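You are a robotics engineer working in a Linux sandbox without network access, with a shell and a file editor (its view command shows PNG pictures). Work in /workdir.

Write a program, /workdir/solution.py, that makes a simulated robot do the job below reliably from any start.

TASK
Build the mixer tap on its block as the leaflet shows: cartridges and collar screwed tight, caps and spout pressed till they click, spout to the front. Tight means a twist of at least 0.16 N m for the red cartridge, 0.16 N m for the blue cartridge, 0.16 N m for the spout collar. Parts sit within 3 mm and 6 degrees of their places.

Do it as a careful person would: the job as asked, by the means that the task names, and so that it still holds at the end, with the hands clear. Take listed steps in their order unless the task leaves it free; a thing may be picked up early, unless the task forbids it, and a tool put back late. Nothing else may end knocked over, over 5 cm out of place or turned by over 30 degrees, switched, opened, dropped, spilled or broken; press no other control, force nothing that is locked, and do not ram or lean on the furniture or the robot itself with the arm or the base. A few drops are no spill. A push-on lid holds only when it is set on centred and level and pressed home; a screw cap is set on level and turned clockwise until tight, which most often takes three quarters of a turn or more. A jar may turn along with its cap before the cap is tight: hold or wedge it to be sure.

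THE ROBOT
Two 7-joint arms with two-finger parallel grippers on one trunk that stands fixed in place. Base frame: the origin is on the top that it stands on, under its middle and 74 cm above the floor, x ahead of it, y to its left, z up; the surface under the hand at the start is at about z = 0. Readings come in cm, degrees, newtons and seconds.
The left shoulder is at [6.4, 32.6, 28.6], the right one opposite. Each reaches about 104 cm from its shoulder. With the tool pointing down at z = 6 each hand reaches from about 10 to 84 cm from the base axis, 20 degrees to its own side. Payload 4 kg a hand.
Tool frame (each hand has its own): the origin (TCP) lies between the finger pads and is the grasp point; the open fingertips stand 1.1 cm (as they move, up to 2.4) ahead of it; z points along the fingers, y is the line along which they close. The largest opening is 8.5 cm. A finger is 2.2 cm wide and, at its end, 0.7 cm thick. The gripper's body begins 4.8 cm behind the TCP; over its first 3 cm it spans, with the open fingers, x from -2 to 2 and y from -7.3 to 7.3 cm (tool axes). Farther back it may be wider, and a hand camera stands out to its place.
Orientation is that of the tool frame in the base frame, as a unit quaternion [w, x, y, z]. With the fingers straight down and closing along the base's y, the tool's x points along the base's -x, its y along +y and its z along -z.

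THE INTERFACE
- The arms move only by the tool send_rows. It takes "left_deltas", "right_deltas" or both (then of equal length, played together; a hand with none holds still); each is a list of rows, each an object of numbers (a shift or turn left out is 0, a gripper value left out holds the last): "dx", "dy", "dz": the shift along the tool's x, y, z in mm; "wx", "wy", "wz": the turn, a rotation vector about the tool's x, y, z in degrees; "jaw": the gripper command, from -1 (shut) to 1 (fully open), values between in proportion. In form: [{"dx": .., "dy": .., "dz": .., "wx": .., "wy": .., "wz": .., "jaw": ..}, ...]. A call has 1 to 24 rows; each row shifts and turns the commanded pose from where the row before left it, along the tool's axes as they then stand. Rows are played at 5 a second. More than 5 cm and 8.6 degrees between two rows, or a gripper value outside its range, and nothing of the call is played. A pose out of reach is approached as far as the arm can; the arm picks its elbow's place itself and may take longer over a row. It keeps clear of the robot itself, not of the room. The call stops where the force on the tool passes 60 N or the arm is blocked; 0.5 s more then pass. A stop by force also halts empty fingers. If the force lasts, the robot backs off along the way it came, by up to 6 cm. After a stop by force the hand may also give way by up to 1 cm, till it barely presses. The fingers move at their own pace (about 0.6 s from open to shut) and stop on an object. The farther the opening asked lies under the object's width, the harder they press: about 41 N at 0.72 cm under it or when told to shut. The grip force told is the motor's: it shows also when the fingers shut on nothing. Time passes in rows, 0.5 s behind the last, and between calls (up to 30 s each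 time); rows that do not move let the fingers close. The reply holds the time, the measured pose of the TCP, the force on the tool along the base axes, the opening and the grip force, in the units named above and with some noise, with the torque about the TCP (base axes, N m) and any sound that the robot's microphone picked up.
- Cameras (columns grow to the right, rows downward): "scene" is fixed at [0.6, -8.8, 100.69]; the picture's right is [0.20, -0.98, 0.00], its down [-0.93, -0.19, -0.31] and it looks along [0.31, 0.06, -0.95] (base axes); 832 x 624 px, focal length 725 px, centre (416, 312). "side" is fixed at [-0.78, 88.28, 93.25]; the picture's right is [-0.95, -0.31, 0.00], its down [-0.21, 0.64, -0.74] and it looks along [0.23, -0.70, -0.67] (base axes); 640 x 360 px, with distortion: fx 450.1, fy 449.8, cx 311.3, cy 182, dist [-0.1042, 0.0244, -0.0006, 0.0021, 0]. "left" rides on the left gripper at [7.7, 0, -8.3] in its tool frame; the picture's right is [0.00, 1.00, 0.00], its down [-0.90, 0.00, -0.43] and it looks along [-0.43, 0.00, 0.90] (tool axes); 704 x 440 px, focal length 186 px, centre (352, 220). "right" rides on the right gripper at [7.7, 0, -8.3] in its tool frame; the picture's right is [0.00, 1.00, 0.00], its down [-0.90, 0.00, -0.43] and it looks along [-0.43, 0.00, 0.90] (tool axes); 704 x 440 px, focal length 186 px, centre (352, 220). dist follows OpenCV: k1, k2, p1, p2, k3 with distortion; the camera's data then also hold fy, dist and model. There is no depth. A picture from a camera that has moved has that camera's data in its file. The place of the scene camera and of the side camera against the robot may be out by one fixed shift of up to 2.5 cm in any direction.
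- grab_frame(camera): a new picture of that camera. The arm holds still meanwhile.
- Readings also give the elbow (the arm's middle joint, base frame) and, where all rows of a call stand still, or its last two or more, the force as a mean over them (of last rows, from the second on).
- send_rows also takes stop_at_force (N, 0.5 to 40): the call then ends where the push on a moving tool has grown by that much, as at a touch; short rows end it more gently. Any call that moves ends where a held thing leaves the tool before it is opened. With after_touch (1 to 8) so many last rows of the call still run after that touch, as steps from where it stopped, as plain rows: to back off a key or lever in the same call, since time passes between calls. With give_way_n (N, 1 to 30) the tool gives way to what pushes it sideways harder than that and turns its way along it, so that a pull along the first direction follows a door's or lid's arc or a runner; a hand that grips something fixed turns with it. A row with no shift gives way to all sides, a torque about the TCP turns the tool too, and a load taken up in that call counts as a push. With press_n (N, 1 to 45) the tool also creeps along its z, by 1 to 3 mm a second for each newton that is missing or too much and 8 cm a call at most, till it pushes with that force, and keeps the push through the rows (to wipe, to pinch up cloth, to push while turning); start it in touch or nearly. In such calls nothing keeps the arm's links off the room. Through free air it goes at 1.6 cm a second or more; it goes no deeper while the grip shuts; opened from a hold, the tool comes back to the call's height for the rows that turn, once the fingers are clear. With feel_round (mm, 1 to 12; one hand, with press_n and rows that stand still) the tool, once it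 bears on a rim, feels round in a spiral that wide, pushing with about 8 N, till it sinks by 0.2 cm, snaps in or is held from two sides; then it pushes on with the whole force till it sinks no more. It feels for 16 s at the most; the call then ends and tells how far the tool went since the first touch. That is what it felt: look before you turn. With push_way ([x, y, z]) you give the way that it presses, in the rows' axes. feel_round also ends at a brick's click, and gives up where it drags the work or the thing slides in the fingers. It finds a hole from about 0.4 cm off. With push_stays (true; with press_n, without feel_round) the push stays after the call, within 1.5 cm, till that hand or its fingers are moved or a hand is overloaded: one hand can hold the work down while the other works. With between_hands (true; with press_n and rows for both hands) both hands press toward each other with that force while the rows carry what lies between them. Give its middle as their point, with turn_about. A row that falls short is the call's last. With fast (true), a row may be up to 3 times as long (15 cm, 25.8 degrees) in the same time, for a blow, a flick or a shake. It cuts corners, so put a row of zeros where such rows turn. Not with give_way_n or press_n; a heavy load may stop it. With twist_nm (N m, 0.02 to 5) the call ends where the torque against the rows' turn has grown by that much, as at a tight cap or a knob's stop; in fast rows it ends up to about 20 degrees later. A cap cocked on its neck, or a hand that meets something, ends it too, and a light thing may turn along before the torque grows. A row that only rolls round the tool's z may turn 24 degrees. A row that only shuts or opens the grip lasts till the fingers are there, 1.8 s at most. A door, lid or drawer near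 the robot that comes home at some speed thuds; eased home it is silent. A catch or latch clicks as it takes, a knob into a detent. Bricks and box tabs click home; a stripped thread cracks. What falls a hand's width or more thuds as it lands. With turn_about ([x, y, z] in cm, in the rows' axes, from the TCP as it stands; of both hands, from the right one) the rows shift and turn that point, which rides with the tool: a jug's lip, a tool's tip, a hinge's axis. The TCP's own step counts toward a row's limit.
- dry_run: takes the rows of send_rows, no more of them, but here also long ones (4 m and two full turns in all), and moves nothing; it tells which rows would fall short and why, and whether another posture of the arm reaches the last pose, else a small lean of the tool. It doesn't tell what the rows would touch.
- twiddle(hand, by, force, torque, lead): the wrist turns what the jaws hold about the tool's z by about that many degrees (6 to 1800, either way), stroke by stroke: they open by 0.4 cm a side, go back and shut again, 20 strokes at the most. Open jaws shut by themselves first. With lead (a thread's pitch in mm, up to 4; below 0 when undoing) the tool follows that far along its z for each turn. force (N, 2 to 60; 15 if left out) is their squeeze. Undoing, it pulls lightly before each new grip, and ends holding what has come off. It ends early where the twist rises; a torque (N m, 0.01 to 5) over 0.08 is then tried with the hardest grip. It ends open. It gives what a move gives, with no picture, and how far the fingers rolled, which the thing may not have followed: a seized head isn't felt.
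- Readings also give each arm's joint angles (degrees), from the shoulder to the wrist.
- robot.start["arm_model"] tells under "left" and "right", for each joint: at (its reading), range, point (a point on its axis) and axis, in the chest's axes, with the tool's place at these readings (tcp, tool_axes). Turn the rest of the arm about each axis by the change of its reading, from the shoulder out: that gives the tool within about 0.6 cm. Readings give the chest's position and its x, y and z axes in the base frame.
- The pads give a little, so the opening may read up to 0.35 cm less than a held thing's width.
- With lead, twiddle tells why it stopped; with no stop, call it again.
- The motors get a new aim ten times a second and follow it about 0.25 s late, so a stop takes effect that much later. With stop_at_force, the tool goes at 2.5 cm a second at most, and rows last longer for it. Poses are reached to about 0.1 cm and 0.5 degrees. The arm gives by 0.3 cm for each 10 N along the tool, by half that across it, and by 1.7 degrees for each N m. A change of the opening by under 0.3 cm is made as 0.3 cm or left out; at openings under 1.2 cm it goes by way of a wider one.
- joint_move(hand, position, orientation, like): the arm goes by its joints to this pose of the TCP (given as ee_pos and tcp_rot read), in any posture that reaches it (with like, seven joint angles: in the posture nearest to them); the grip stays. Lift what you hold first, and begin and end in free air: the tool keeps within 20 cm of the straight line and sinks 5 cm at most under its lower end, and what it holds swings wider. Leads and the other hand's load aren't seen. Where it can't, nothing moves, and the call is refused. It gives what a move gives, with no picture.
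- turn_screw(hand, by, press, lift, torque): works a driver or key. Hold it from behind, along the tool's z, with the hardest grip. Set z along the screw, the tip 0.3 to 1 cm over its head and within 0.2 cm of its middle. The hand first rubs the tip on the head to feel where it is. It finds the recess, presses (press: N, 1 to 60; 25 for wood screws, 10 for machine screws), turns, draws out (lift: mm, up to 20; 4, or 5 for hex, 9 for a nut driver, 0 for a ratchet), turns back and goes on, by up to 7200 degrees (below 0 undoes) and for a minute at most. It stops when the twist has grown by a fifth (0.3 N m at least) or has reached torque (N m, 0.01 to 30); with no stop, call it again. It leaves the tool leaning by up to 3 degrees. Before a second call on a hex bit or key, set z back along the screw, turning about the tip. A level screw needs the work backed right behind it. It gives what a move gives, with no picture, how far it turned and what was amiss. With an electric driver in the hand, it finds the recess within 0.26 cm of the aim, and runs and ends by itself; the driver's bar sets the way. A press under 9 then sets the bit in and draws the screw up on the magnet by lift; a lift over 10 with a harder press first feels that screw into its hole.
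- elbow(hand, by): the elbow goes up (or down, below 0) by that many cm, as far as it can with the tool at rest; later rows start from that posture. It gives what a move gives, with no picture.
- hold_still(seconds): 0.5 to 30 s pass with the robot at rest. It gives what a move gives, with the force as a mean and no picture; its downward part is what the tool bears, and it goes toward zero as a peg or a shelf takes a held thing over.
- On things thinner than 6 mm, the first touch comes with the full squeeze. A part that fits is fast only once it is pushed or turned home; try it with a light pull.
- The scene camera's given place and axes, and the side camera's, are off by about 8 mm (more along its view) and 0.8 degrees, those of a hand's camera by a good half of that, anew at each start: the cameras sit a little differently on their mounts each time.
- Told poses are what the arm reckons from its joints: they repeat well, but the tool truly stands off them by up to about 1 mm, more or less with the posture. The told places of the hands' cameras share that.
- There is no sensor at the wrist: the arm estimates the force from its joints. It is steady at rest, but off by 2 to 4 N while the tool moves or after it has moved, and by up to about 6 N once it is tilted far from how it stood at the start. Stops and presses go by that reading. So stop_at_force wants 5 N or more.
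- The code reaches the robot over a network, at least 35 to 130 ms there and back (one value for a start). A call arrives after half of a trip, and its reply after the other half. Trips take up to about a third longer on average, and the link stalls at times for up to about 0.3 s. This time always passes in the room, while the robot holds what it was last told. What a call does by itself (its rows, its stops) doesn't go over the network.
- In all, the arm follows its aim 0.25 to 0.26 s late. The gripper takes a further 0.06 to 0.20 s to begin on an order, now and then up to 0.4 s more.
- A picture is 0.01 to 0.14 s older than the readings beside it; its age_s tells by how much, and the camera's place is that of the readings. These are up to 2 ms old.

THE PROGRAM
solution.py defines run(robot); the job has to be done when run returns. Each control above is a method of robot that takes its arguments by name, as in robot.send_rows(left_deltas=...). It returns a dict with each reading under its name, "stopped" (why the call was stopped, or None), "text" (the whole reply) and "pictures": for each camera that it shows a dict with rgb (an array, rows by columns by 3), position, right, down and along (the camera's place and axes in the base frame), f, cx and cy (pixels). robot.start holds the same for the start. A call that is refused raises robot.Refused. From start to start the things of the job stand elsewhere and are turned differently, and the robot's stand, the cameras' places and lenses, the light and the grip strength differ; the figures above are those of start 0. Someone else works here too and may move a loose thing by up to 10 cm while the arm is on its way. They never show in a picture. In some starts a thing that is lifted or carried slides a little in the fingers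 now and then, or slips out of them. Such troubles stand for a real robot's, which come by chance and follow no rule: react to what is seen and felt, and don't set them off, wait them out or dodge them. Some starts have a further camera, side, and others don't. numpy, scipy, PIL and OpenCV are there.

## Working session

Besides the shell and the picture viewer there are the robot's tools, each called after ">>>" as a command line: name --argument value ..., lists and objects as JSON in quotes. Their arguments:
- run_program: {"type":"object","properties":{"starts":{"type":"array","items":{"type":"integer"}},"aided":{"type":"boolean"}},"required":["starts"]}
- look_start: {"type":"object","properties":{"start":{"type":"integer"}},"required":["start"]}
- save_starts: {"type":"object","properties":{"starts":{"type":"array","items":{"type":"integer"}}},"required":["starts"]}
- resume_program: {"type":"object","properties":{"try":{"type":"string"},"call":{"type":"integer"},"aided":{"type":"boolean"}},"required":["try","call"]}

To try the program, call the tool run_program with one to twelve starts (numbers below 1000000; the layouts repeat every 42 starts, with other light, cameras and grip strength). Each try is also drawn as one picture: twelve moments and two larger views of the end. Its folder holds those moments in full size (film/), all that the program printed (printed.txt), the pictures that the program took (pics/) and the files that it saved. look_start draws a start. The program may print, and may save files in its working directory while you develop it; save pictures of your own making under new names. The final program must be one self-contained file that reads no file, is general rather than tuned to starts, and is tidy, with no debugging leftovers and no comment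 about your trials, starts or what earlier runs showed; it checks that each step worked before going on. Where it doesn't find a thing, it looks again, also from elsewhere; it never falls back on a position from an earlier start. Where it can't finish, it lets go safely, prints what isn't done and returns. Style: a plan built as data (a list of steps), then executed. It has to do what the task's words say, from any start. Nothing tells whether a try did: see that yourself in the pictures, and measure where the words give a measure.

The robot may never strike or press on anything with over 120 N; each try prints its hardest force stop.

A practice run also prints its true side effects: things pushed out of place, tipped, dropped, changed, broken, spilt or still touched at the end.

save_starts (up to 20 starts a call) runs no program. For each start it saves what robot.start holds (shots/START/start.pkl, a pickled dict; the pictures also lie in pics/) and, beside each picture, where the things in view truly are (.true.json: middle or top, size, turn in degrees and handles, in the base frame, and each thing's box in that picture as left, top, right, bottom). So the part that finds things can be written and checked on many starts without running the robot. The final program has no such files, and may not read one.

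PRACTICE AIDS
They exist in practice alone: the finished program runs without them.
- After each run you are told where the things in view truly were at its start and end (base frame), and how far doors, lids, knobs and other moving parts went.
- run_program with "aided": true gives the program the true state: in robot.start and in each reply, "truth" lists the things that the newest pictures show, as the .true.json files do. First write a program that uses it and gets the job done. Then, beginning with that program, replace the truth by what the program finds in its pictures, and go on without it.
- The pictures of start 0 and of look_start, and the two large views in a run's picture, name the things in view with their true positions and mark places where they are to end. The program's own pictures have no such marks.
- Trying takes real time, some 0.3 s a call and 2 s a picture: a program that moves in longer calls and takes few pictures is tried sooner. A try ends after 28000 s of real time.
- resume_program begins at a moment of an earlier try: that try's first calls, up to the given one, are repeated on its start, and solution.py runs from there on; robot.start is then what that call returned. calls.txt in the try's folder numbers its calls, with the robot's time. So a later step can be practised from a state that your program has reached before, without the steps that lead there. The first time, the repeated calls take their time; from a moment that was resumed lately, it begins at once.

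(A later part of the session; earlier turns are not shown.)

View /workdir/dev/out/sheet0.jpg

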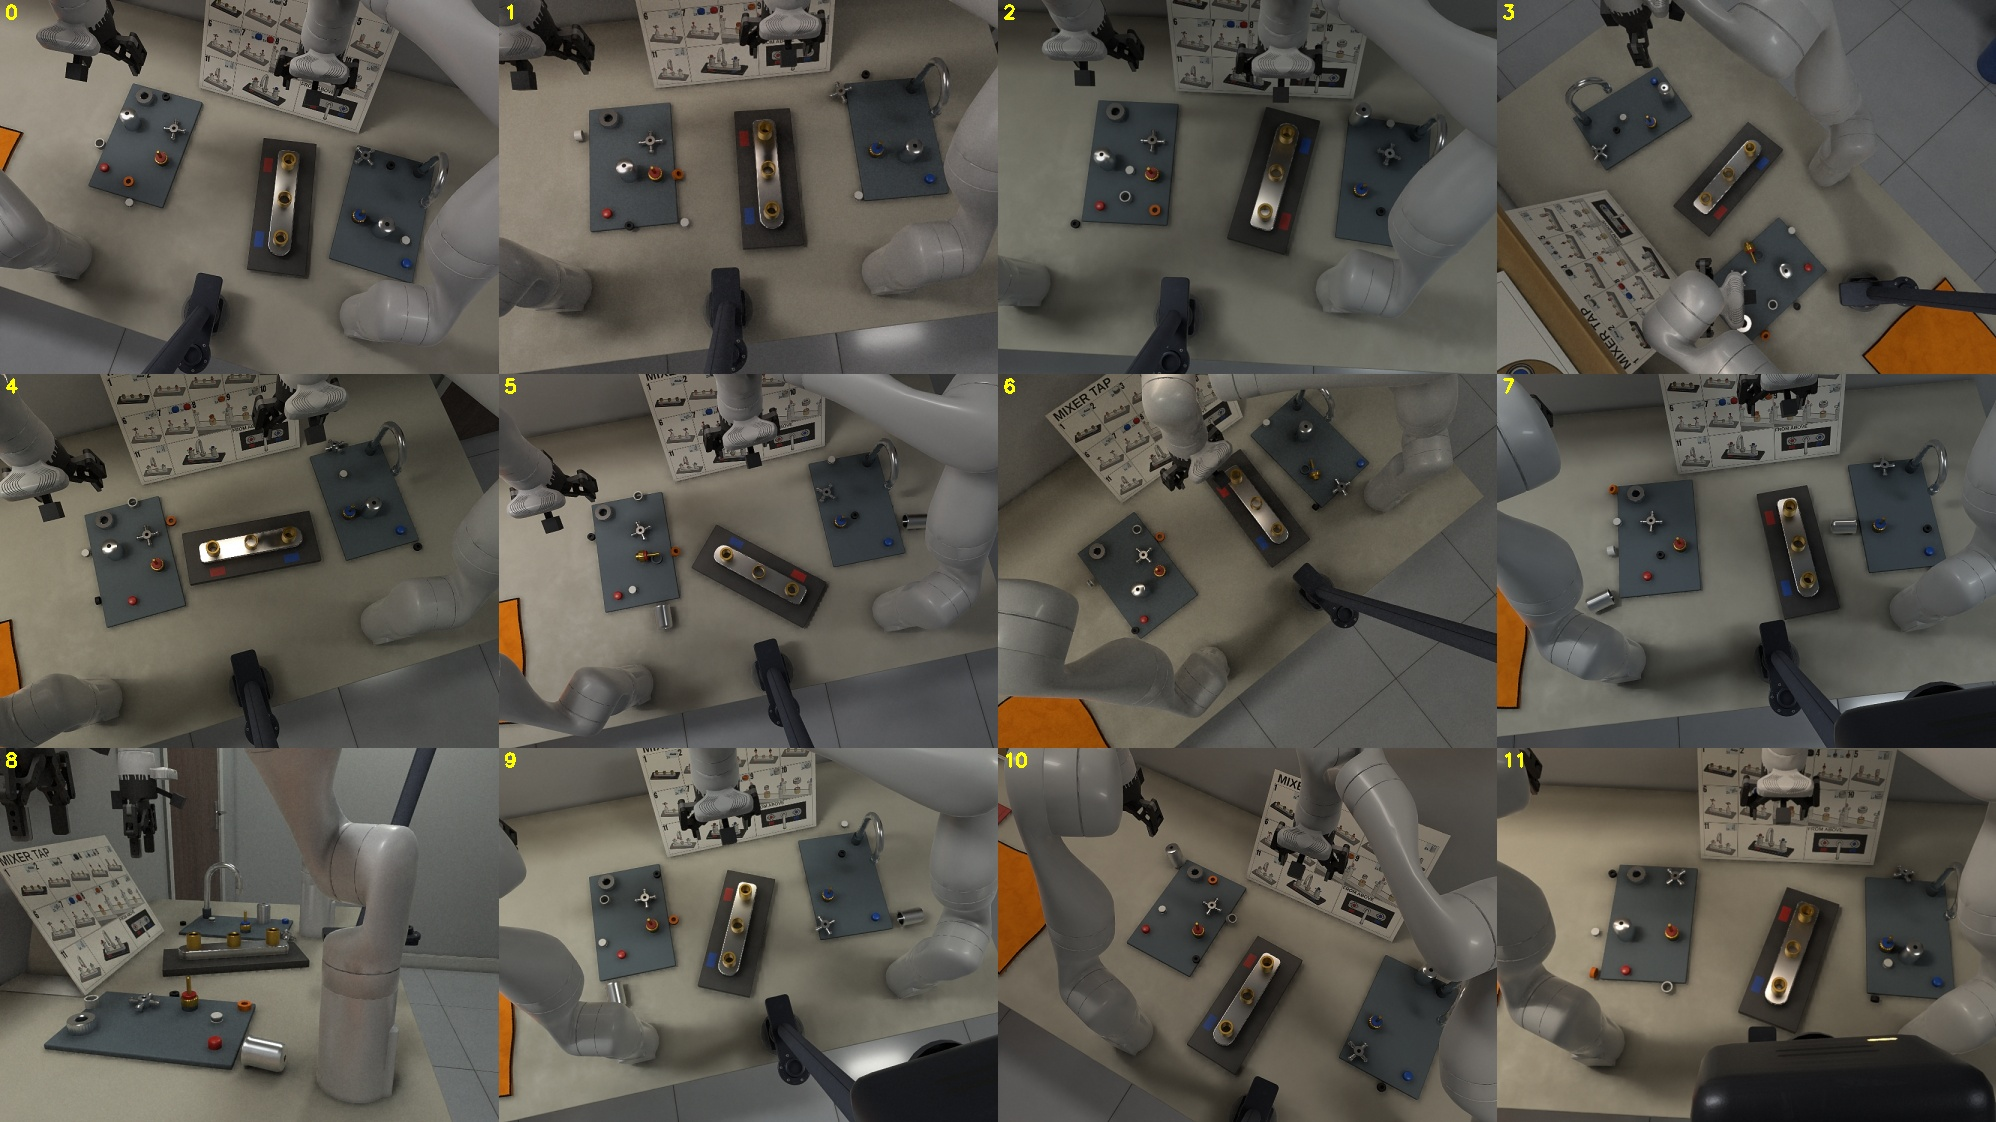

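View /workdir/dev/out/sheet1.jpg

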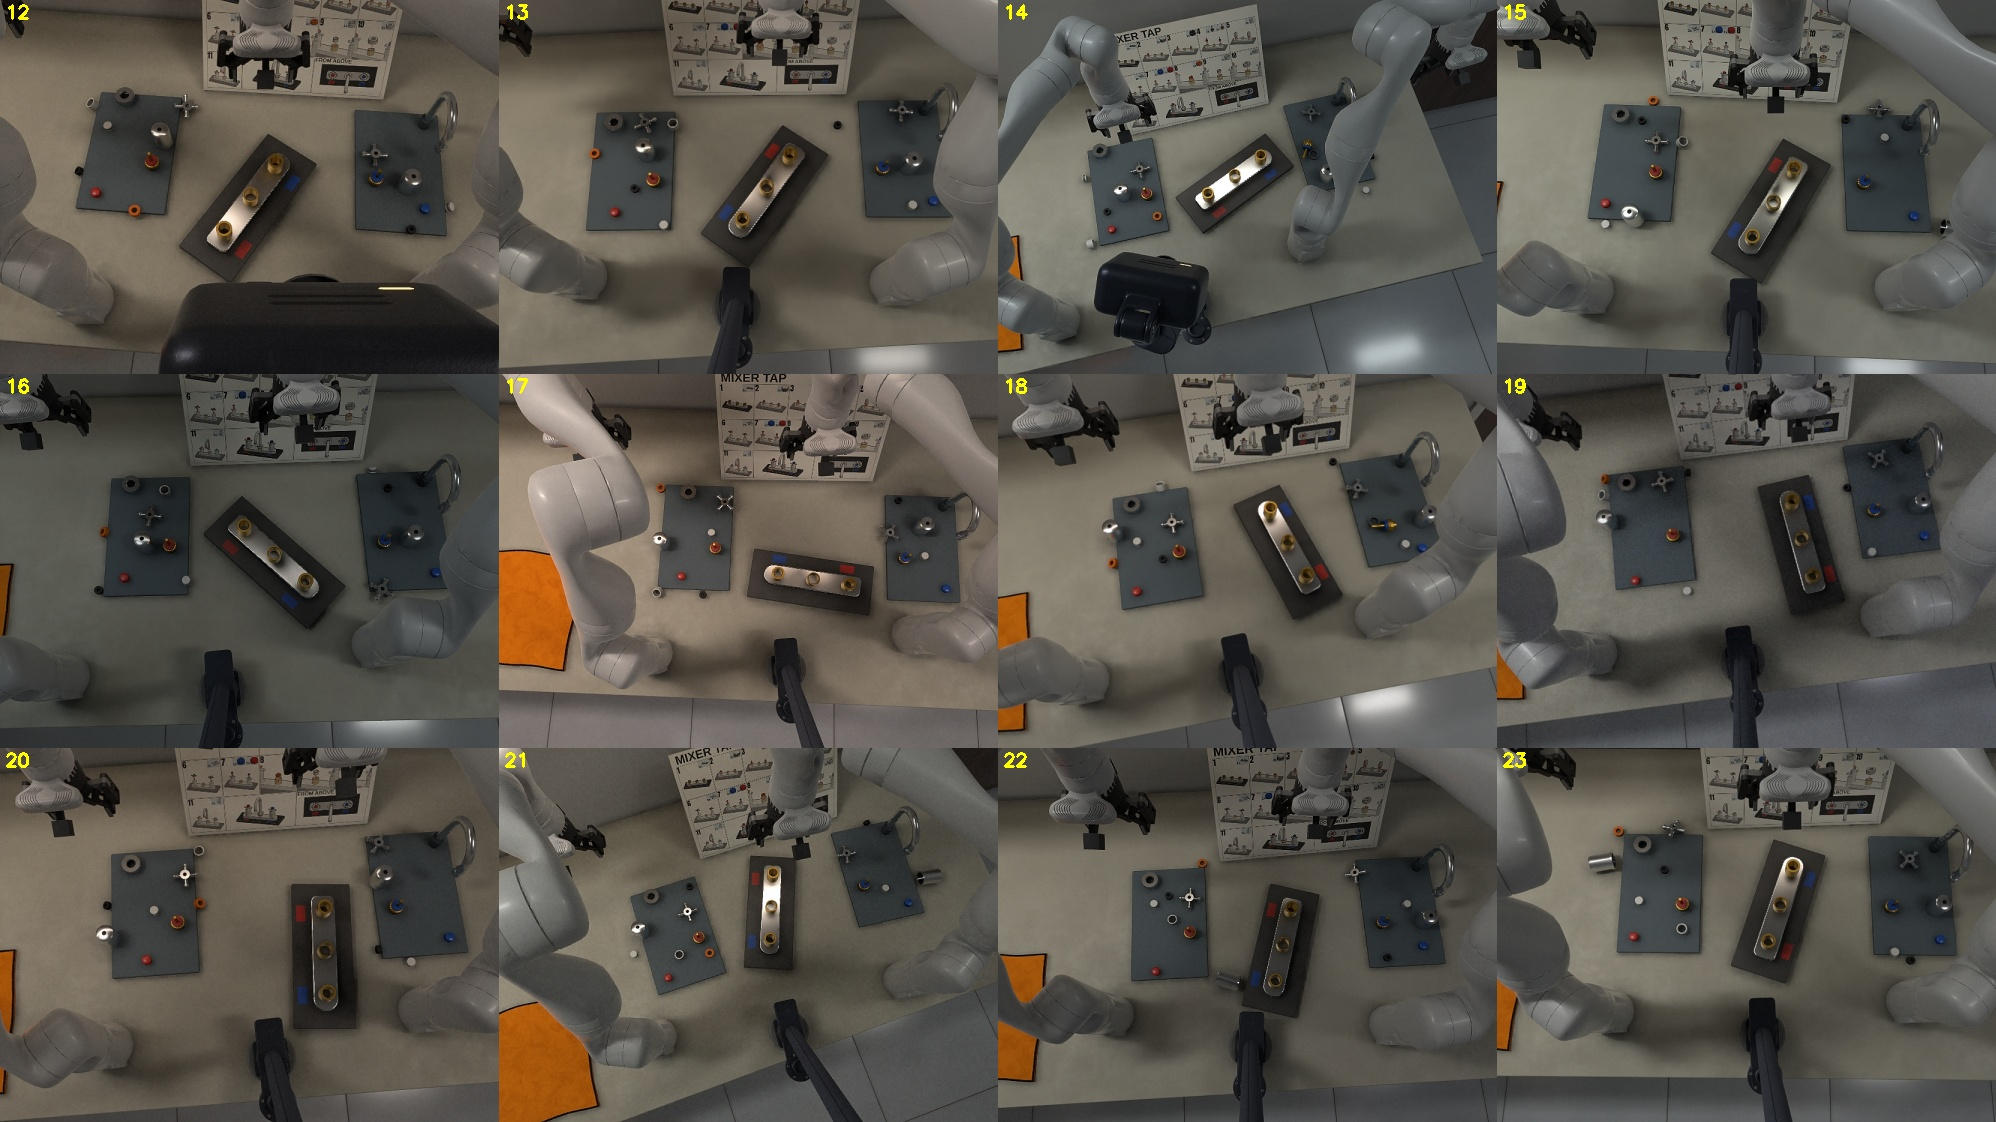

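View /workdir/dev/out/sheet2.jpg

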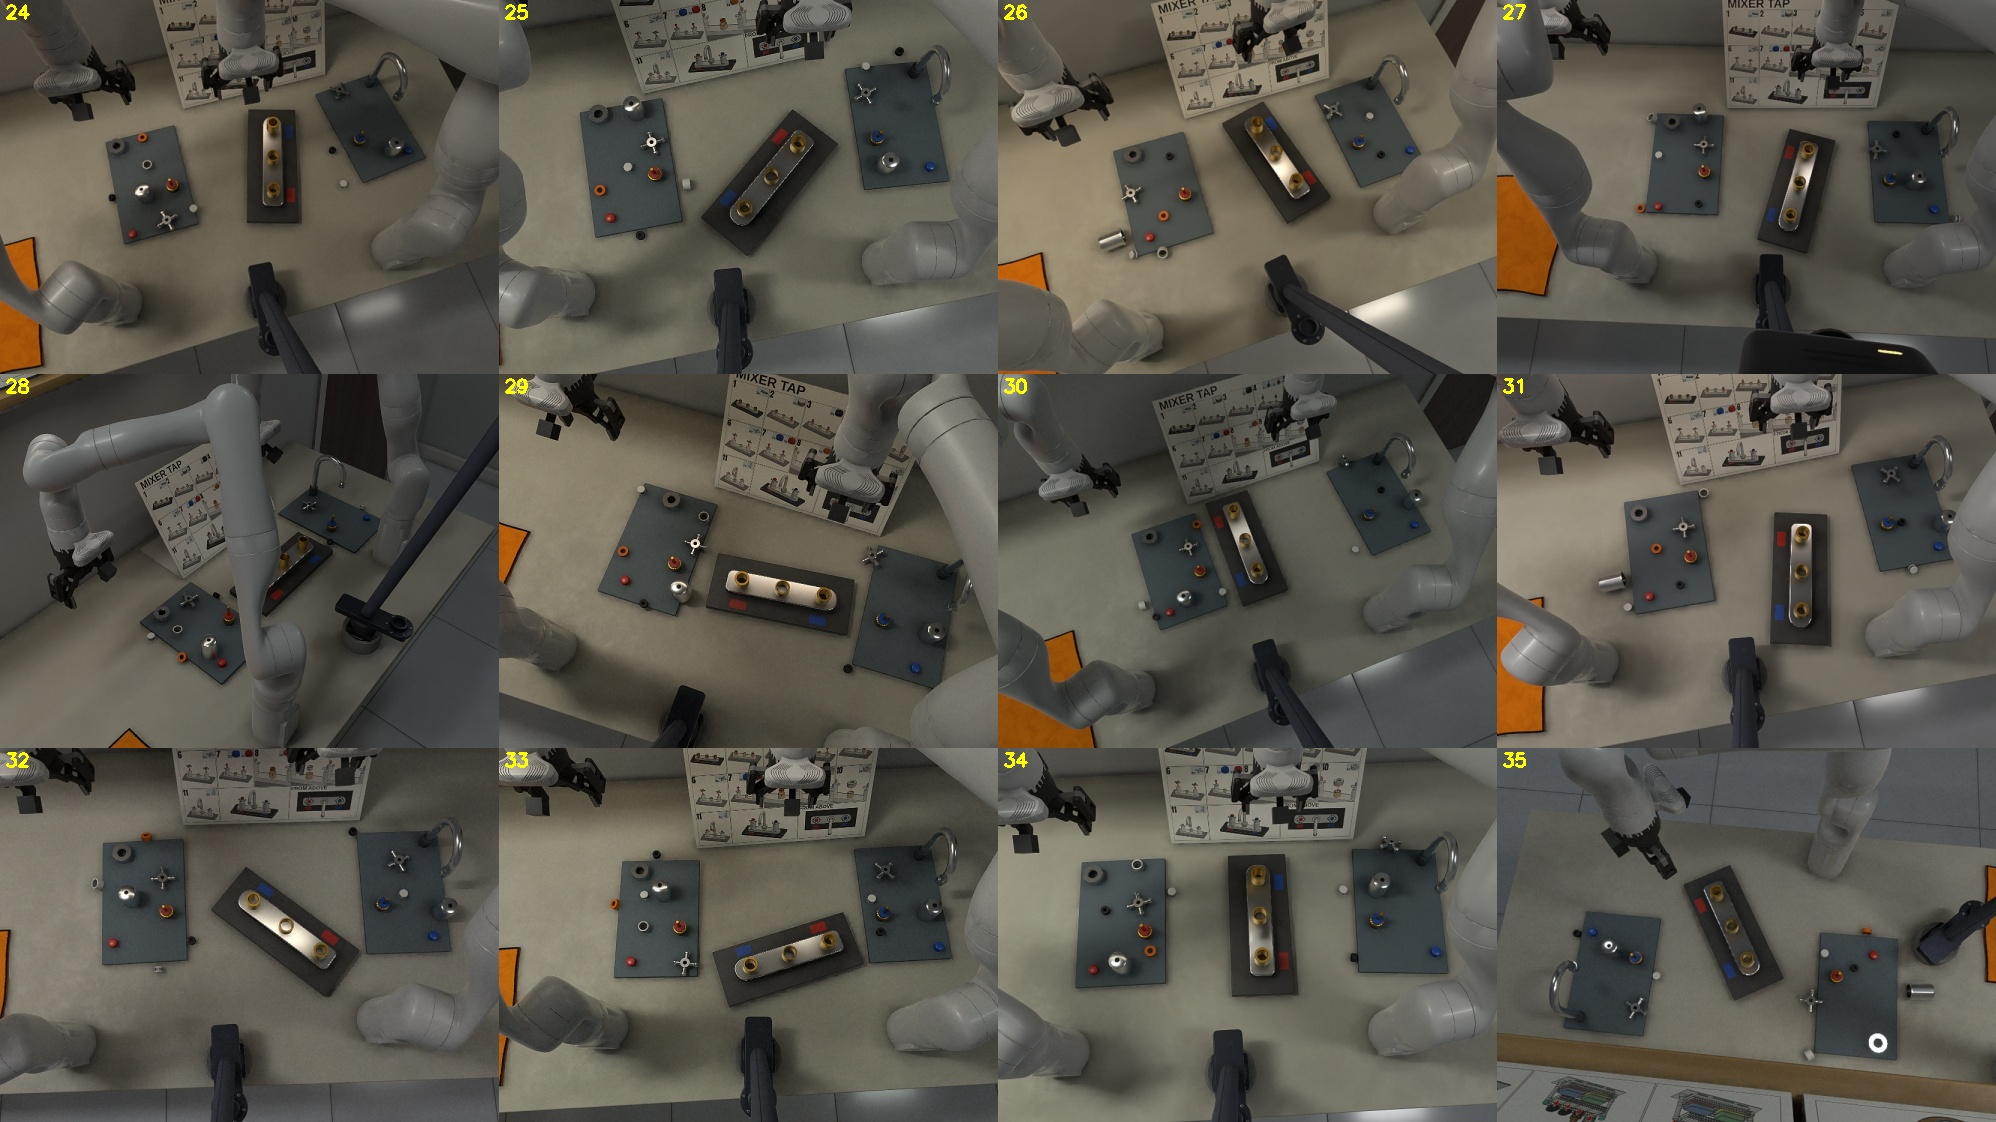

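View /workdir/dev/out/sheet3.jpg

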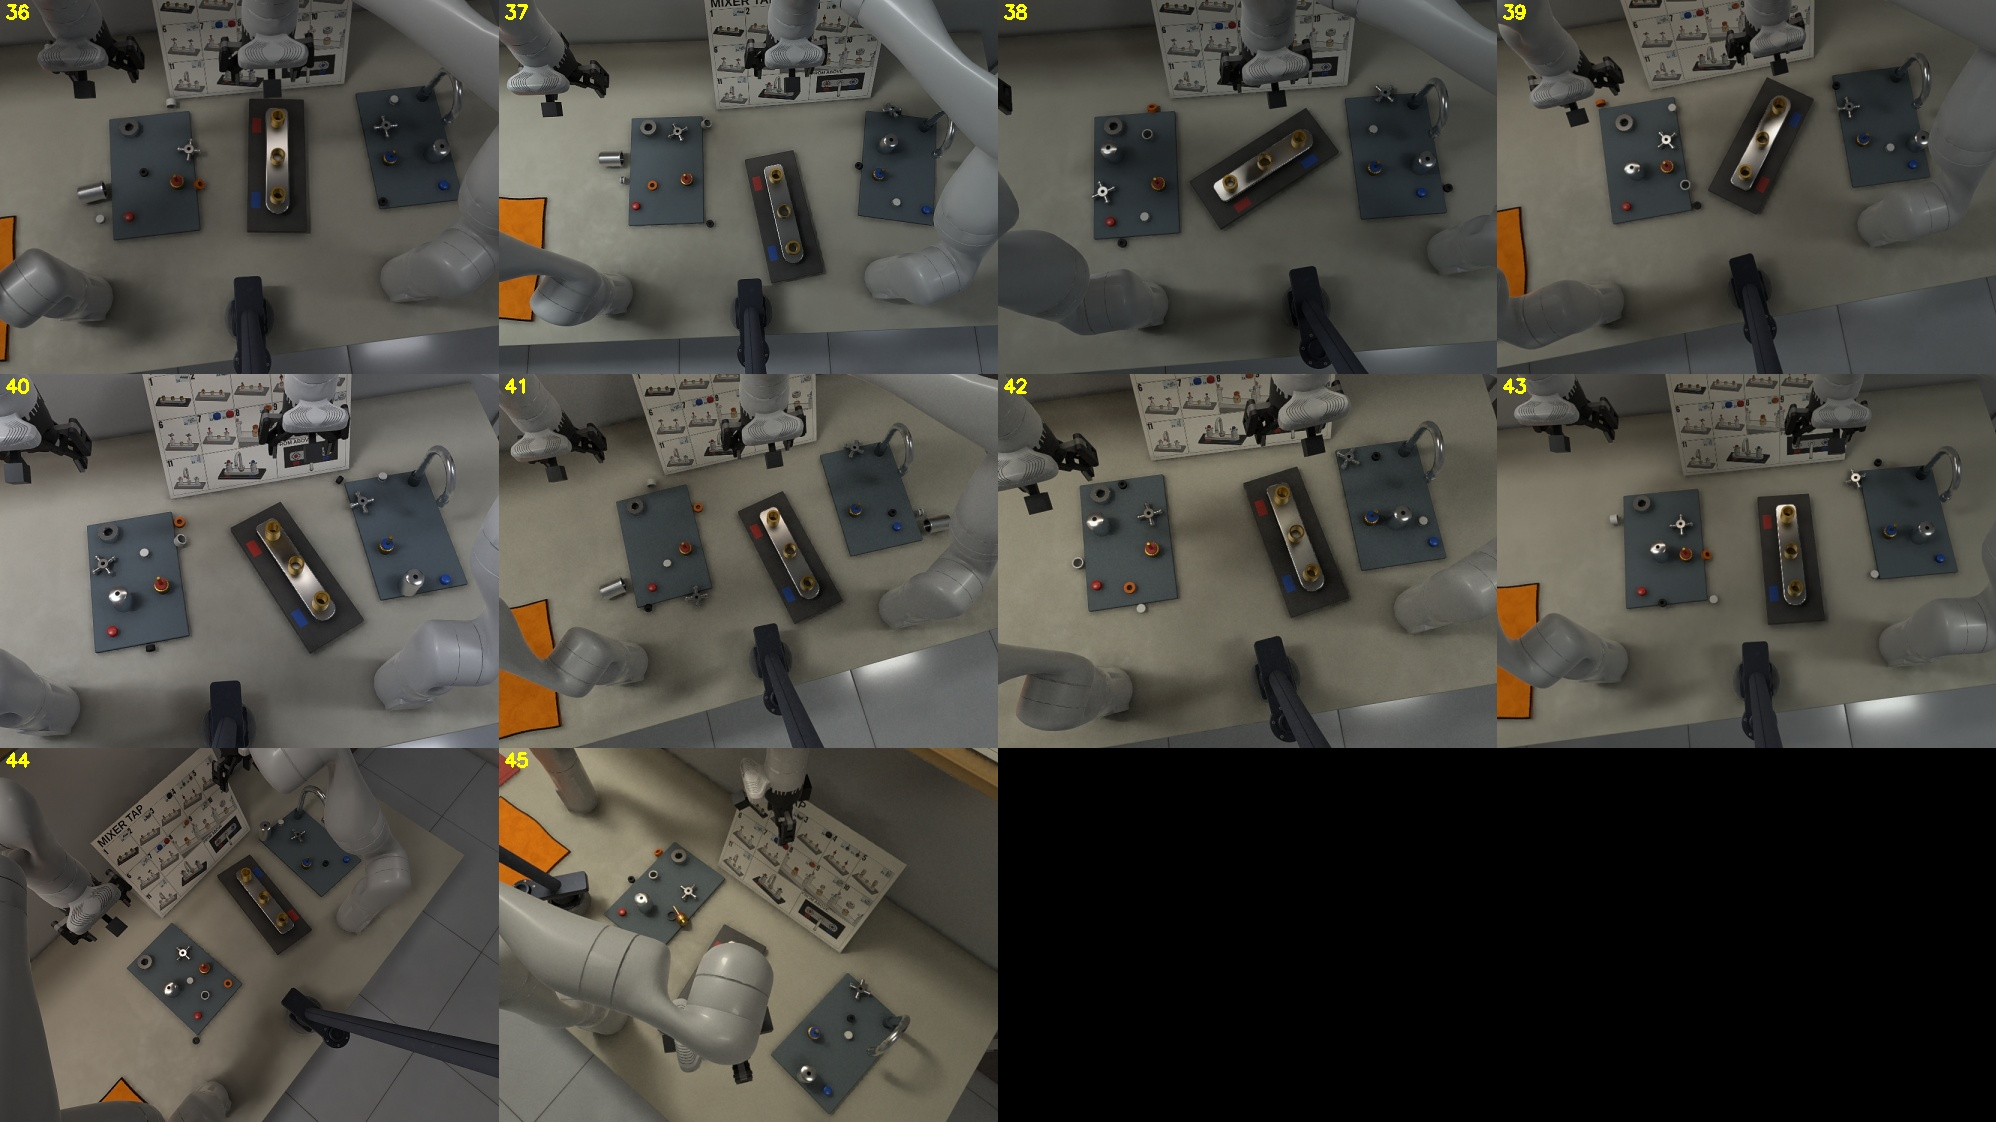

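```bash
cd /workdir && cat > dev/truths.py <<'EOF'
import json, glob, os
def load(i):
    th={}
    for c in ['scene','right','left','side']:
        f=f'/workdir/shots/{i}/pics/000_{c}.true.json'
        if os.path.exists(f):
            for t in json.load(open(f))['things']:
                th[(t['name'],tuple(t['centre']))]=t
    return list(th.values())
if __name__=='__main__':
    for i in list(range(46))+[78]:
        T=load(i)
        if not T: continue
        b=[t for t in T if t['name']=='mixer body'][0]
        print(i,len(T),'body',b['centre'][:2],b['yaw'],'|','; '.join(f"{t['name']} t{t['tilt']} z{t['foot_top_z']}" for t in T if t['tilt']>2))
    names=set()
    for i in range(46):
        for t in load(i): names.add((t['name'],tuple(t['size']), tuple(sorted(t.keys()))))
    for n in sorted(names): print(n[:2], [k for k in n[2] if k not in ('box','centre','foot_top_z','name','size','tilt','yaw')])
EOF
python3 dev/truths.py
```

```text
0 16 body [27.3, -12.0] -176.0 | 
1 16 body [28.3, -9.8] -179.0 | cross handle t13 z[-0.3, 2.7]; spout seal t40 z[-0.2, 2.5]; spout bush t90 z[-0.3, 2.6]
2 16 body [30.2, -19.6] -15.0 | 
3 16 body [33.0, -32.0] -133.0 | spout seal t29 z[-0.1, 2.1]; red cartridge t90 z[1.0, 4.1]
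4 16 body [31.4, -8.4] -94.0 | valve seal t90 z[-0.2, 2.1]; cross handle t27 z[-0.5, 4.0]
5 16 body [23.6, -3.5] 46.0 | chrome shroud t90 z[-0.5, 4.5]; chrome shroud t90 z[-0.8, 5.0]; spout seal t32 z[-0.1, 2.2]; red cartridge t90 z[1.0, 4.1]
6 16 body [27.5, -5.3] 172.0 | inlet filter t90 z[-0.4, 2.3]; valve seal t90 z[-0.2, 2.1]; blue cartridge t90 z[1.0, 4.1]
7 16 body [24.9, -10.0] -179.0 | chrome shroud t90 z[-0.9, 4.9]; chrome shroud t90 z[-0.3, 4.4]; spout seal t31 z[-0.1, 2.2]; spout bush t90 z[-0.3, 2.6]
8 16 body [26.3, -9.5] 14.0 | chrome shroud t90 z[-0.5, 4.5]; cross handle t27 z[-0.6, 4.0]
9 16 body [27.3, 4.3] 154.0 | chrome shroud t90 z[-0.5, 4.5]; chrome shroud t90 z[-0.8, 5.0]
10 16 body [23.4, 11.6] 173.0 | chrome shroud t16 z[-0.1, 6.6]; spout bush t29 z[-0.2, 2.8]
11 16 body [25.2, -6.9] 159.0 | inlet filter t180 z[0.0, 1.2]; valve seal t90 z[-0.2, 2.1]; cross handle t15 z[-0.7, 3.0]; spout seal t90 z[-0.3, 2.6]
12 16 body [25.9, 1.5] -35.0 | valve seal t39 z[-0.3, 2.2]; cross handle t28 z[-1.2, 4.1]; inlet filter t42 z[-0.3, 2.3]; spout bush t30 z[-0.2, 2.7]
13 16 body [25.5, -5.9] 146.0 | 
14 16 body [28.6, -20.6] -70.0 | inlet filter t90 z[-0.4, 2.3]; valve seal t90 z[-0.4, 2.3]; spout bush t90 z[-0.3, 2.6]; blue cartridge t90 z[1.0, 4.1]
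15 16 body [24.3, -6.6] 148.0 | chrome shroud t90 z[-0.5, 4.6]; cross handle t12 z[-0.3, 2.6]; spout bush t30 z[-0.1, 2.7]
16 16 body [27.2, -13.7] -139.0 | inlet filter t50 z[-0.2, 2.3]; spout seal t39 z[-0.2, 2.5]
17 16 body [21.5, -8.7] 77.0 | spout bush t29 z[-0.1, 2.7]
18 16 body [26.4, -16.9] 14.0 | spout seal t29 z[-0.2, 2.3]; spout bush t34 z[-0.1, 2.8]; blue cartridge t90 z[1.0, 4.1]
19 16 body [25.5, -17.1] 6.0 | inlet filter t180 z[0.0, 1.2]; valve seal t90 z[-0.2, 2.1]; valve seal t38 z[-0.1, 2.1]; spout seal t43 z[-0.2, 2.5]; spout bush t31 z[-0.2, 2.8]
20 16 body [20.3, -13.9] 173.0 | valve seal t37 z[-0.1, 2.0]; valve seal t90 z[-0.4, 2.3]; spout seal t35 z[-0.1, 2.3]
21 16 body [32.2, -3.3] 164.0 | inlet filter t180 z[0.0, 1.2]; valve seal t90 z[-0.4, 2.3]; chrome shroud t90 z[-0.9, 4.9]
22 16 body [23.7, -7.0] 169.0 | chrome shroud t90 z[-0.5, 4.5]; cross handle t24 z[-0.4, 3.6]
23 16 body [28.2, -5.2] -20.0 | chrome shroud t90 z[-0.5, 4.5]; cross handle t23 z[-0.6, 3.7]
24 16 body [33.7, -9.1] -12.0 | valve seal t42 z[-0.1, 2.1]
25 16 body [26.0, -10.9] 135.0 | spout bush t90 z[-0.3, 2.6]
26 16 body [31.4, -12.9] 6.0 | inlet filter t50 z[-0.4, 2.4]; chrome shroud t90 z[-0.5, 4.5]; chrome shroud t90 z[-0.1, 4.3]; spout bush t34 z[-0.2, 2.9]
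27 16 body [26.4, -7.3] 164.0 | inlet filter t90 z[-0.4, 2.3]; spout bush t33 z[-0.2, 2.9]
28 16 body [28.4, -9.4] -97.0 | valve seal t43 z[-0.3, 2.3]; inlet filter t53 z[-0.2, 2.3]; valve seal t37 z[-0.2, 2.2]; chrome shroud t90 z[-0.5, 4.5]; spout seal t37 z[-0.2, 2.4]
29 16 body [33.6, -10.1] -82.0 | inlet filter t90 z[-0.2, 2.1]; cross handle t29 z[-1.1, 4.2]
30 16 body [34.8, -4.1] -177.0 | cross handle t29 z[-0.8, 4.2]; spout bush t90 z[-0.3, 2.6]
31 16 body [21.6, -15.0] 172.0 | chrome shroud t90 z[-0.5, 4.5]; inlet filter t46 z[-0.1, 2.2]
32 16 body [27.3, -14.4] 48.0 | inlet filter t90 z[-0.4, 2.3]; spout seal t34 z[0.0, 2.2]; spout bush t35 z[-0.3, 3.0]
33 16 body [21.6, -6.9] 108.0 | spout seal t33 z[-0.1, 2.2]
34 16 body [31.1, -7.8] -1.0 | inlet filter t180 z[0.0, 1.2]; valve seal t90 z[-0.2, 2.1]; cross handle t26 z[-0.8, 4.0]
35 16 body [36.2, -33.3] 76.0 | chrome shroud t90 z[-0.5, 4.5]; cross handle t12 z[-0.4, 2.7]; spout seal t90 z[-0.3, 2.6]; spout bush t90 z[-0.3, 2.6]
37 16 body [23.0, -9.3] -171.0 | inlet filter t90 z[-0.4, 2.3]; chrome shroud t90 z[-0.5, 4.5]; valve seal t40 z[-0.1, 2.0]; cross handle t29 z[-0.8, 4.2]; spout bush t31 z[-0.2, 2.8]
38 16 body [31.5, 3.0] -66.0 | spout seal t29 z[-0.2, 2.3]
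39 16 body [32.2, -12.1] -42.0 | spout seal t90 z[-0.3, 2.6]
40 16 body [30.4, -15.4] -153.0 | valve seal t90 z[-0.2, 2.1]; valve seal t90 z[-0.4, 2.3]; spout bush t34 z[-0.2, 2.8]
41 16 body [24.2, -9.8] -166.0 | valve seal t44 z[-0.1, 2.1]; chrome shroud t90 z[-0.9, 4.9]; cross handle t21 z[-0.6, 3.6]; inlet filter t90 z[-0.4, 2.3]; chrome shroud t90 z[-0.5, 4.5]; spout bush t90 z[-0.3, 2.6]
42 16 body [27.3, -12.0] -176.0 | 
43 16 body [28.3, -9.8] -179.0 | cross handle t13 z[-0.3, 2.7]; spout seal t40 z[-0.2, 2.5]; spout bush t90 z[-0.3, 2.6]
44 16 body [30.2, -19.6] -15.0 | 
45 16 body [33.0, -32.0] -133.0 | spout seal t29 z[-0.1, 2.1]; red cartridge t90 z[1.0, 4.1]
78 16 body [33.6, -8.2] 176.0 | inlet filter t180 z[0.0, 1.2]; chrome shroud t90 z[-0.1, 4.2]; spout seal t38 z[-0.2, 2.4]; spout bush t90 z[-0.4, 2.8]
('blue cartridge', (3.1, 3.1, 5.9)) []
('blue cartridge', (3.1, 3.1, 5.9)) []
('blue index cap', (2.1, 2.1, 1.3)) []
('blue index cap', (2.1, 2.1, 1.3)) []
('chrome shroud', (4.1, 4.1, 5.6)) []
('chrome shroud', (4.1, 4.1, 5.6)) []
('cross handle', (5.6, 5.6, 1.8)) []
('cross handle', (5.6, 5.6, 1.8)) []
('inlet filter', (1.9, 1.9, 1.2)) []
('inlet filter', (1.9, 1.9, 1.2)) []
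('mixer body', (32.0, 13.0, 7.2)) []
('red cartridge', (3.1, 3.1, 5.9)) []
('red index cap', (2.1, 2.1, 1.3)) []
('red index cap', (2.1, 2.1, 1.3)) []
('spout bush', (2.4, 2.4, 1.6)) []
('spout bush', (2.4, 2.4, 1.6)) []
('spout collar', (4.2, 4.2, 1.9)) []
('spout collar', (4.2, 4.2, 1.9)) []
('spout seal', (2.4, 2.4, 1.0)) []
('spout seal', (2.4, 2.4, 1.0)) []
('valve seal', (1.9, 1.9, 1.0)) []
('valve seal', (1.9, 1.9, 1.0)) []
```

```bash
cd /workdir && cat > dev/geo.py <<'EOF'
import numpy as np, json
def cam(f):
    c=json.load(open(f)); return {k:(np.array(v) if isinstance(v,list) else v) for k,v in c.items()}
def back(c,u,v,z):
    d=c['along']+c['right']*(u-c['cx'])/c['f']+c['down']*(v-c['cy'])/c['f']
    return c['position']+d*(z-c['position'][2])/d[2]
def proj(c,p):
    d=np.asarray(p,float)-c['position']; w=d@c['along']
    return np.stack([c['cx']+c['f']*(d@c['right'])/w,c['cy']+c['f']*(d@c['down'])/w],-1)
EOF
python3 -c "
import sys; sys.path.insert(0,'dev')
from geo import *
c=cam('shots/0/pics/000_scene.json')
print(back(c,333,147,0),back(c,598,220,0), 'spout',back(c,703,286,1), 'post',back(c,340,520,0))
c=cam('shots/0/pics/000_right.json')
print(back(c,276,207,0),back(c,487,228,0))
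c=cam('shots/0/pics/000_left.json')
print(back(c,132,220,0),back(c,312,237,0))
for z in (20,22,24,26): print(z,back(c,0,372,z),back(c,283,412,z))
"
cat > solution.py <<'EOF'
import numpy as np, os, sys, time
from scipy.spatial.transform import Rotation as Rot
DOWN=np.diag([-1.,1,-1])
class B:
    def __init__(s,robot): s.r=robot; s.last=robot.start
    def pose(s,h):
        q=s.last[h+'_tcp_rot']; return np.array(s.last[h+'_ee_pos']),Rot.from_quat([q[1],q[2],q[3],q[0]]).as_matrix()
    def move(s,h,p,R,jaw=None):
        p0,R0=s.pose(h); p=np.array(p,float)
        rv=Rot.from_matrix(R0.T@R).as_rotvec()
        n=int(max(1,np.ceil(np.linalg.norm(p-p0)/4),np.ceil(np.degrees(np.linalg.norm(rv))/8)))
        rows=[]
        for i in range(n):
            Ri=R0@Rot.from_rotvec(rv*i/n).as_matrix()
            d=Ri.T@(p-p0)/n*10; w=np.degrees(rv/n)
            row=dict(dx=d[0],dy=d[1],dz=d[2],wx=w[0],wy=w[1],wz=w[2])
            if jaw is not None: row['jaw']=jaw
            rows.append(row)
        for k in range(0,n,24):
            t=time.time()
            s.last=s.r.send_rows(**{h+'_deltas':rows[k:k+24]})
            print('move',h,p,s.last['stopped'],s.last[h+'_ee_pos'],s.last[h+'_joint angles'],list(s.last.get('pictures',{}).keys()),round(time.time()-t,2))
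    def pic(s,c):
        t=time.time(); r=s.r.grab_frame(camera=c); print('pic',c,round(time.time()-t,2)); return r
def run(robot):
    print(os.getcwd(), os.listdir('.'), os.path.exists('/workdir/dev/geo.py'), os.cpu_count(), [a for a in dir(robot) if a[0]!='_'])
    b=B(robot)
    print(robot.start.get('truth'))
    b.move('right',[35,-35,30],DOWN)
    print(b.last['text'])
    r=b.pic('scene'); print(r['text'])
    for y,x,z in [(-8,42,24),(-16,45,18),(-2,45,18)]:
        R=Rot.from_euler('y',-10,degrees=True).as_matrix()@DOWN
        b.move('right',[x,y,z],R)
        b.pic('right')
    b.move('right',[35,-12,25],DOWN)
EOF
```

```text
[57.64030547 16.04773449  0.        ] [ 53.242329   -26.59419922   0.        ] spout [ 45.15118746 -42.78499423   1.        ] post [2.54372695 1.95198814 0.        ]
[ 49.95720951 -27.85718199   0.        ] [54.63642718 15.34137319  0.        ]
[ 49.84869578 -25.83452488   0.        ] [54.50992119 14.69374505  0.        ]
20 [ 70.25050676 -38.62190656  20.        ] [86.69159454  9.12326377 20.        ]
22 [ 66.01399808 -31.74922932  22.        ] [80.6552952  10.76932138 22.        ]
24 [ 61.77748941 -24.87655209  24.        ] [74.61899585 12.41537898 24.        ]
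26 [ 57.54098073 -18.00387485  26.        ] [68.5826965  14.06143659 26.        ]
```

>>> run_program --starts '[0]' --aided true

```text
start 0: the program ran to its end; ended at 12 s after 9 calls; force stops 0; side effects: none; picture: runs/004_start0/film.png
truly, at the start (base frame, cm): mixer body middle [27.3, -12.0, 3.6], turned -176.0 degrees; inlet filter middle [20.8, 23.4, 0.6], turned 156.0 degrees; valve seal middle [49.2, 21.9, 1.5], turned 45.0 degrees; chrome shroud middle [40.6, 28.2, 3.8], turned 54.0 degrees; cross handle middle [40.6, 17.4, 1.9], turned 2.0 degrees; inlet filter middle [24.2, -40.5, 1.6], turned 151.0 degrees; valve seal middle [41.7, -35.5, 1.5], turned 10.0 degrees; chrome shroud middle [25.8, -34.9, 3.8], turned 56.0 degrees; cross handle middle [42.7, -29.1, 1.9], turned 47.0 degrees; spout seal middle [25.5, 24.8, 1.5], turned -18.0 degrees; spout bush middle [33.8, 34.6, 0.8], turned 177.0 degrees; red cartridge middle [32.3, 18.4, 4.0], turned 84.0 degrees; red index cap middle [27.8, 31.5, 1.7], turned -113.0 degrees; blue cartridge middle [27.6, -29.4, 4.0], turned 84.0 degrees; blue index cap middle [19.1, -41.2, 1.7], turned -15.0 degrees; spout collar middle [47.8, 26.9, 2.0], turned 84.0 degrees
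truly, at the end (base frame, cm): mixer body middle [27.3, -12.0, 3.6], turned -176.0 degrees; inlet filter middle [20.8, 23.4, 0.6], turned 156.0 degrees; valve seal middle [49.2, 21.9, 1.5], turned 45.0 degrees; chrome shroud middle [40.6, 28.2, 3.8], turned 54.0 degrees; cross handle middle [40.6, 17.4, 1.9], turned 2.0 degrees; inlet filter middle [24.2, -40.5, 1.6], turned 151.0 degrees; valve seal middle [41.7, -35.5, 1.5], turned 10.0 degrees; chrome shroud middle [25.8, -34.9, 3.8], turned 56.0 degrees; cross handle middle [42.7, -29.1, 1.9], turned 47.0 degrees; spout seal middle [25.5, 24.8, 1.5], turned -18.0 degrees; spout bush middle [33.8, 34.6, 0.8], turned 177.0 degrees; red cartridge middle [32.3, 18.4, 4.0], turned 84.0 degrees; red index cap middle [27.8, 31.5, 1.7], turned -113.0 degrees; blue cartridge middle [27.6, -29.4, 4.0], turned 84.0 degrees; blue index cap middle [19.1, -41.2, 1.7], turned -15.0 degrees; spout collar middle [47.8, 26.9, 2.0], turned 84.0 degrees
ntre': [25.8, -34.9, 3.8], 'size': [4.1, 4.1, 5.6], 'yaw': 56.0, 'tilt': 0, 'foot_top_z': [1.0, 6.6]}, {'name': 'cross handle', 'centre': [42.7, -29.1, 1.9], 'size': [5.6, 5.6, 1.8], 'yaw': 47.0, 'tilt': 0, 'foot_top_z': [1.0, 2.8]}, {'name': 'spout seal', 'centre': [25.5, 24.8, 1.5], 'size': [2.4, 2.4, 1.0], 'yaw': -18.0, 'tilt': 0, 'foot_top_z': [1.0, 2.0]}, {'name': 'spout bush', 'centre': [33.8, 34.6, 0.8], 'size': [2.4, 2.4, 1.6], 'yaw': 177.0, 'tilt': 0, 'foot_top_z': [0.0, 1.6]}, {'name': 'red cartridge', 'centre': [32.3, 18.4, 4.0], 'size': [3.1, 3.1, 5.9], 'yaw': 84.0, 'tilt': 0, 'foot_top_z': [1.0, 6.9]}, {'name': 'red index cap', 'centre': [27.8, 31.5, 1.7], 'size': [2.1, 2.1, 1.3], 'yaw': -113.0, 'tilt': 0, 'foot_top_z': [1.0, 2.3]}, {'name': 'blue cartridge', 'centre':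 [27.6, -29.4, 4.0], 'size': [3.1, 3.1, 5.9], 'yaw': 84.0, 'tilt': 0, 'foot_top_z': [1.0, 6.9]}, {'name': 'blue index cap', 'centre': [19.1, -41.2, 1.7], 'size': [2.1, 2.1, 1.3], 'yaw': -15.0, 'tilt': 0, 'foot_top_z': [1.0, 2.3]}, {'name': 'spout collar', 'centre': [47.8, 26.9, 2.0], 'size': [4.2, 4.2, 1.9], 'yaw': 84.0, 'tilt': 0, 'foot_top_z': [1.0, 2.9]}]
move right [ 35. -35.  30.] None [34.98, -35.06, 30.0] [-86.4, 7.8, -88.6, 107.6, 8.2, 72.4, 175.4] [] 2.6
t: 3.6
left_ee_pos: [39.14, 24.11, 30.11]
left_tcp_rot: [0.002, 0.001, 1.0, 0.002]
left_contact_force: [-0.1, 0.1, 0.3]
left_torque: [-0.03, 0.0, -0.01]
left_opening: 8.53
left_grasp_force: 0.1
left_joint angles: [135.6, -46.3, 70.3, 103.1, 43.3, 94.7, 111.5]
left_elbow: [28.11, 53.3, 58.09]
right_ee_pos: [34.98, -35.06, 30.0]
right_tcp_rot: [0.0, 0.0, 1.0, 0.0]
right_contact_force: [0.6, 1.0, 2.5]
right_torque: [-0.14, 0.01, -0.02]
right_opening: 8.53
right_grasp_force: 0.0
right_joint angles: [-86.4, 7.8, -88.6, 107.6, 8.2, 72.4, 175.4]
right_elbow: [5.21, -38.19, 70.41]
right joints allow a turn about the tool's z of: [360.0, -70.0]
chest position: [-0.0, 0.0, 28.61]
chest axes: [[1.0, 0.0, 0.0], [0.0, 1.0, 0.0], [0.0, 0.0, 1.0]]
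pic scene 0.66
taken
move right [42. -8. 24.] None [42.06, -8.06, 23.96] [-1.3, 26.2, -57.2, 100.2, 33.7, 62.5, 112.9] [] 2.33
pic right 0.6
move right [ 45. -16.  18.] None [45.0, -15.82, 18.05] [-11.9, 28.8, -54.4, 109.3, 38.5, 51.1, 118.4] [] 1.47
pic right 0.61
move right [45. -2. 18.] None [44.97, -2.07, 17.98] [12.3, 36.9, -48.9, 94.5, 41.6, 60.2, 104.9] [] 1.16
pic right 0.74
move right [ 35. -12.  25.] None [35.03, -12.08, 24.94] [-12.9, 21.1, -64.3, 105.0, 21.0, 66.5, 121.8] [] 1.54
```

```bash
cd /workdir && ls -R runs/004_start0 | head -60; head -c 600 runs/004_start0/printed.txt; echo; cat runs/004_start0/calls.txt
```

```text
runs/004_start0:
calls.txt
film
film.png
pics
printed.txt
solution.py

runs/004_start0/film:
00_0s.png
01_0s.png
02_4s.png
03_4s.png
04_4s.png
05_4s.png
06_10s.png
07_10s.png
08_10s.png
09_10s.png
10_12s.png
11_12s.png

runs/004_start0/pics:
000_left.json
000_left.png
000_right.json
000_right.png
000_scene.json
000_scene.png
000_side.json
000_side.png
002_scene.json
002_scene.png
004_right.json
004_right.png
006_right.json
006_right.png
009_right.json
009_right.png
/workdir/runs/004_start0 ['.link', 'solution.py', 'printed.txt', 'pics'] True 2 ['Refused', 'start']
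[{'name': 'mixer body', 'centre': [27.3, -12.0, 3.6], 'size': [32.0, 13.0, 7.2], 'yaw': -176.0, 'tilt': 0, 'foot_top_z': [0.0, 7.2]}, {'name': 'inlet filter', 'centre': [20.8, 23.4, 0.6], 'size': [1.9, 1.9, 1.2], 'yaw': 156.0, 'tilt': 0, 'foot_top_z': [0.0, 1.2]}, {'name': 'valve seal', 'centre': [49.2, 21.9, 1.5], 'size': [1.9, 1.9, 1.0], 'yaw': 45.0, 'tilt': 0, 'foot_top_z': [1.0, 2.0]}, {'name': 'chrome shroud', 'centre': [40.6, 28.2, 3.8], 'size': [4.1, 4.1, 5.6], 'yaw': 54.0, 'tilt': 0, 'f
1 3.6 s send_rows
2 3.6 s grab_frame
3 6.6 s send_rows
4 6.6 s grab_frame
5 8.6 s send_rows
6 8.6 s grab_frame
7 10.1 s send_rows
8 10.2 s grab_frame
9 12.3 s send_rows
```

```bash
cd /workdir && python3 -c "
import cv2
for n in ['004','006','009']:
    im=cv2.imread(f'runs/004_start0/pics/{n}_right.png')
    im=cv2.rotate(im,cv2.ROTATE_180)
    cv2.imwrite(f'dev/out/l{n}.png',cv2.resize(im,None,fx=2,fy=2,interpolation=cv2.INTER_CUBIC))
im=cv2.imread('runs/004_start0/pics/002_scene.png')[0:230,320:680]
cv2.imwrite('dev/out/ls.png',cv2.resize(im,None,fx=4,fy=4,interpolation=cv2.INTER_CUBIC))
"
```

```text
(no output)
```

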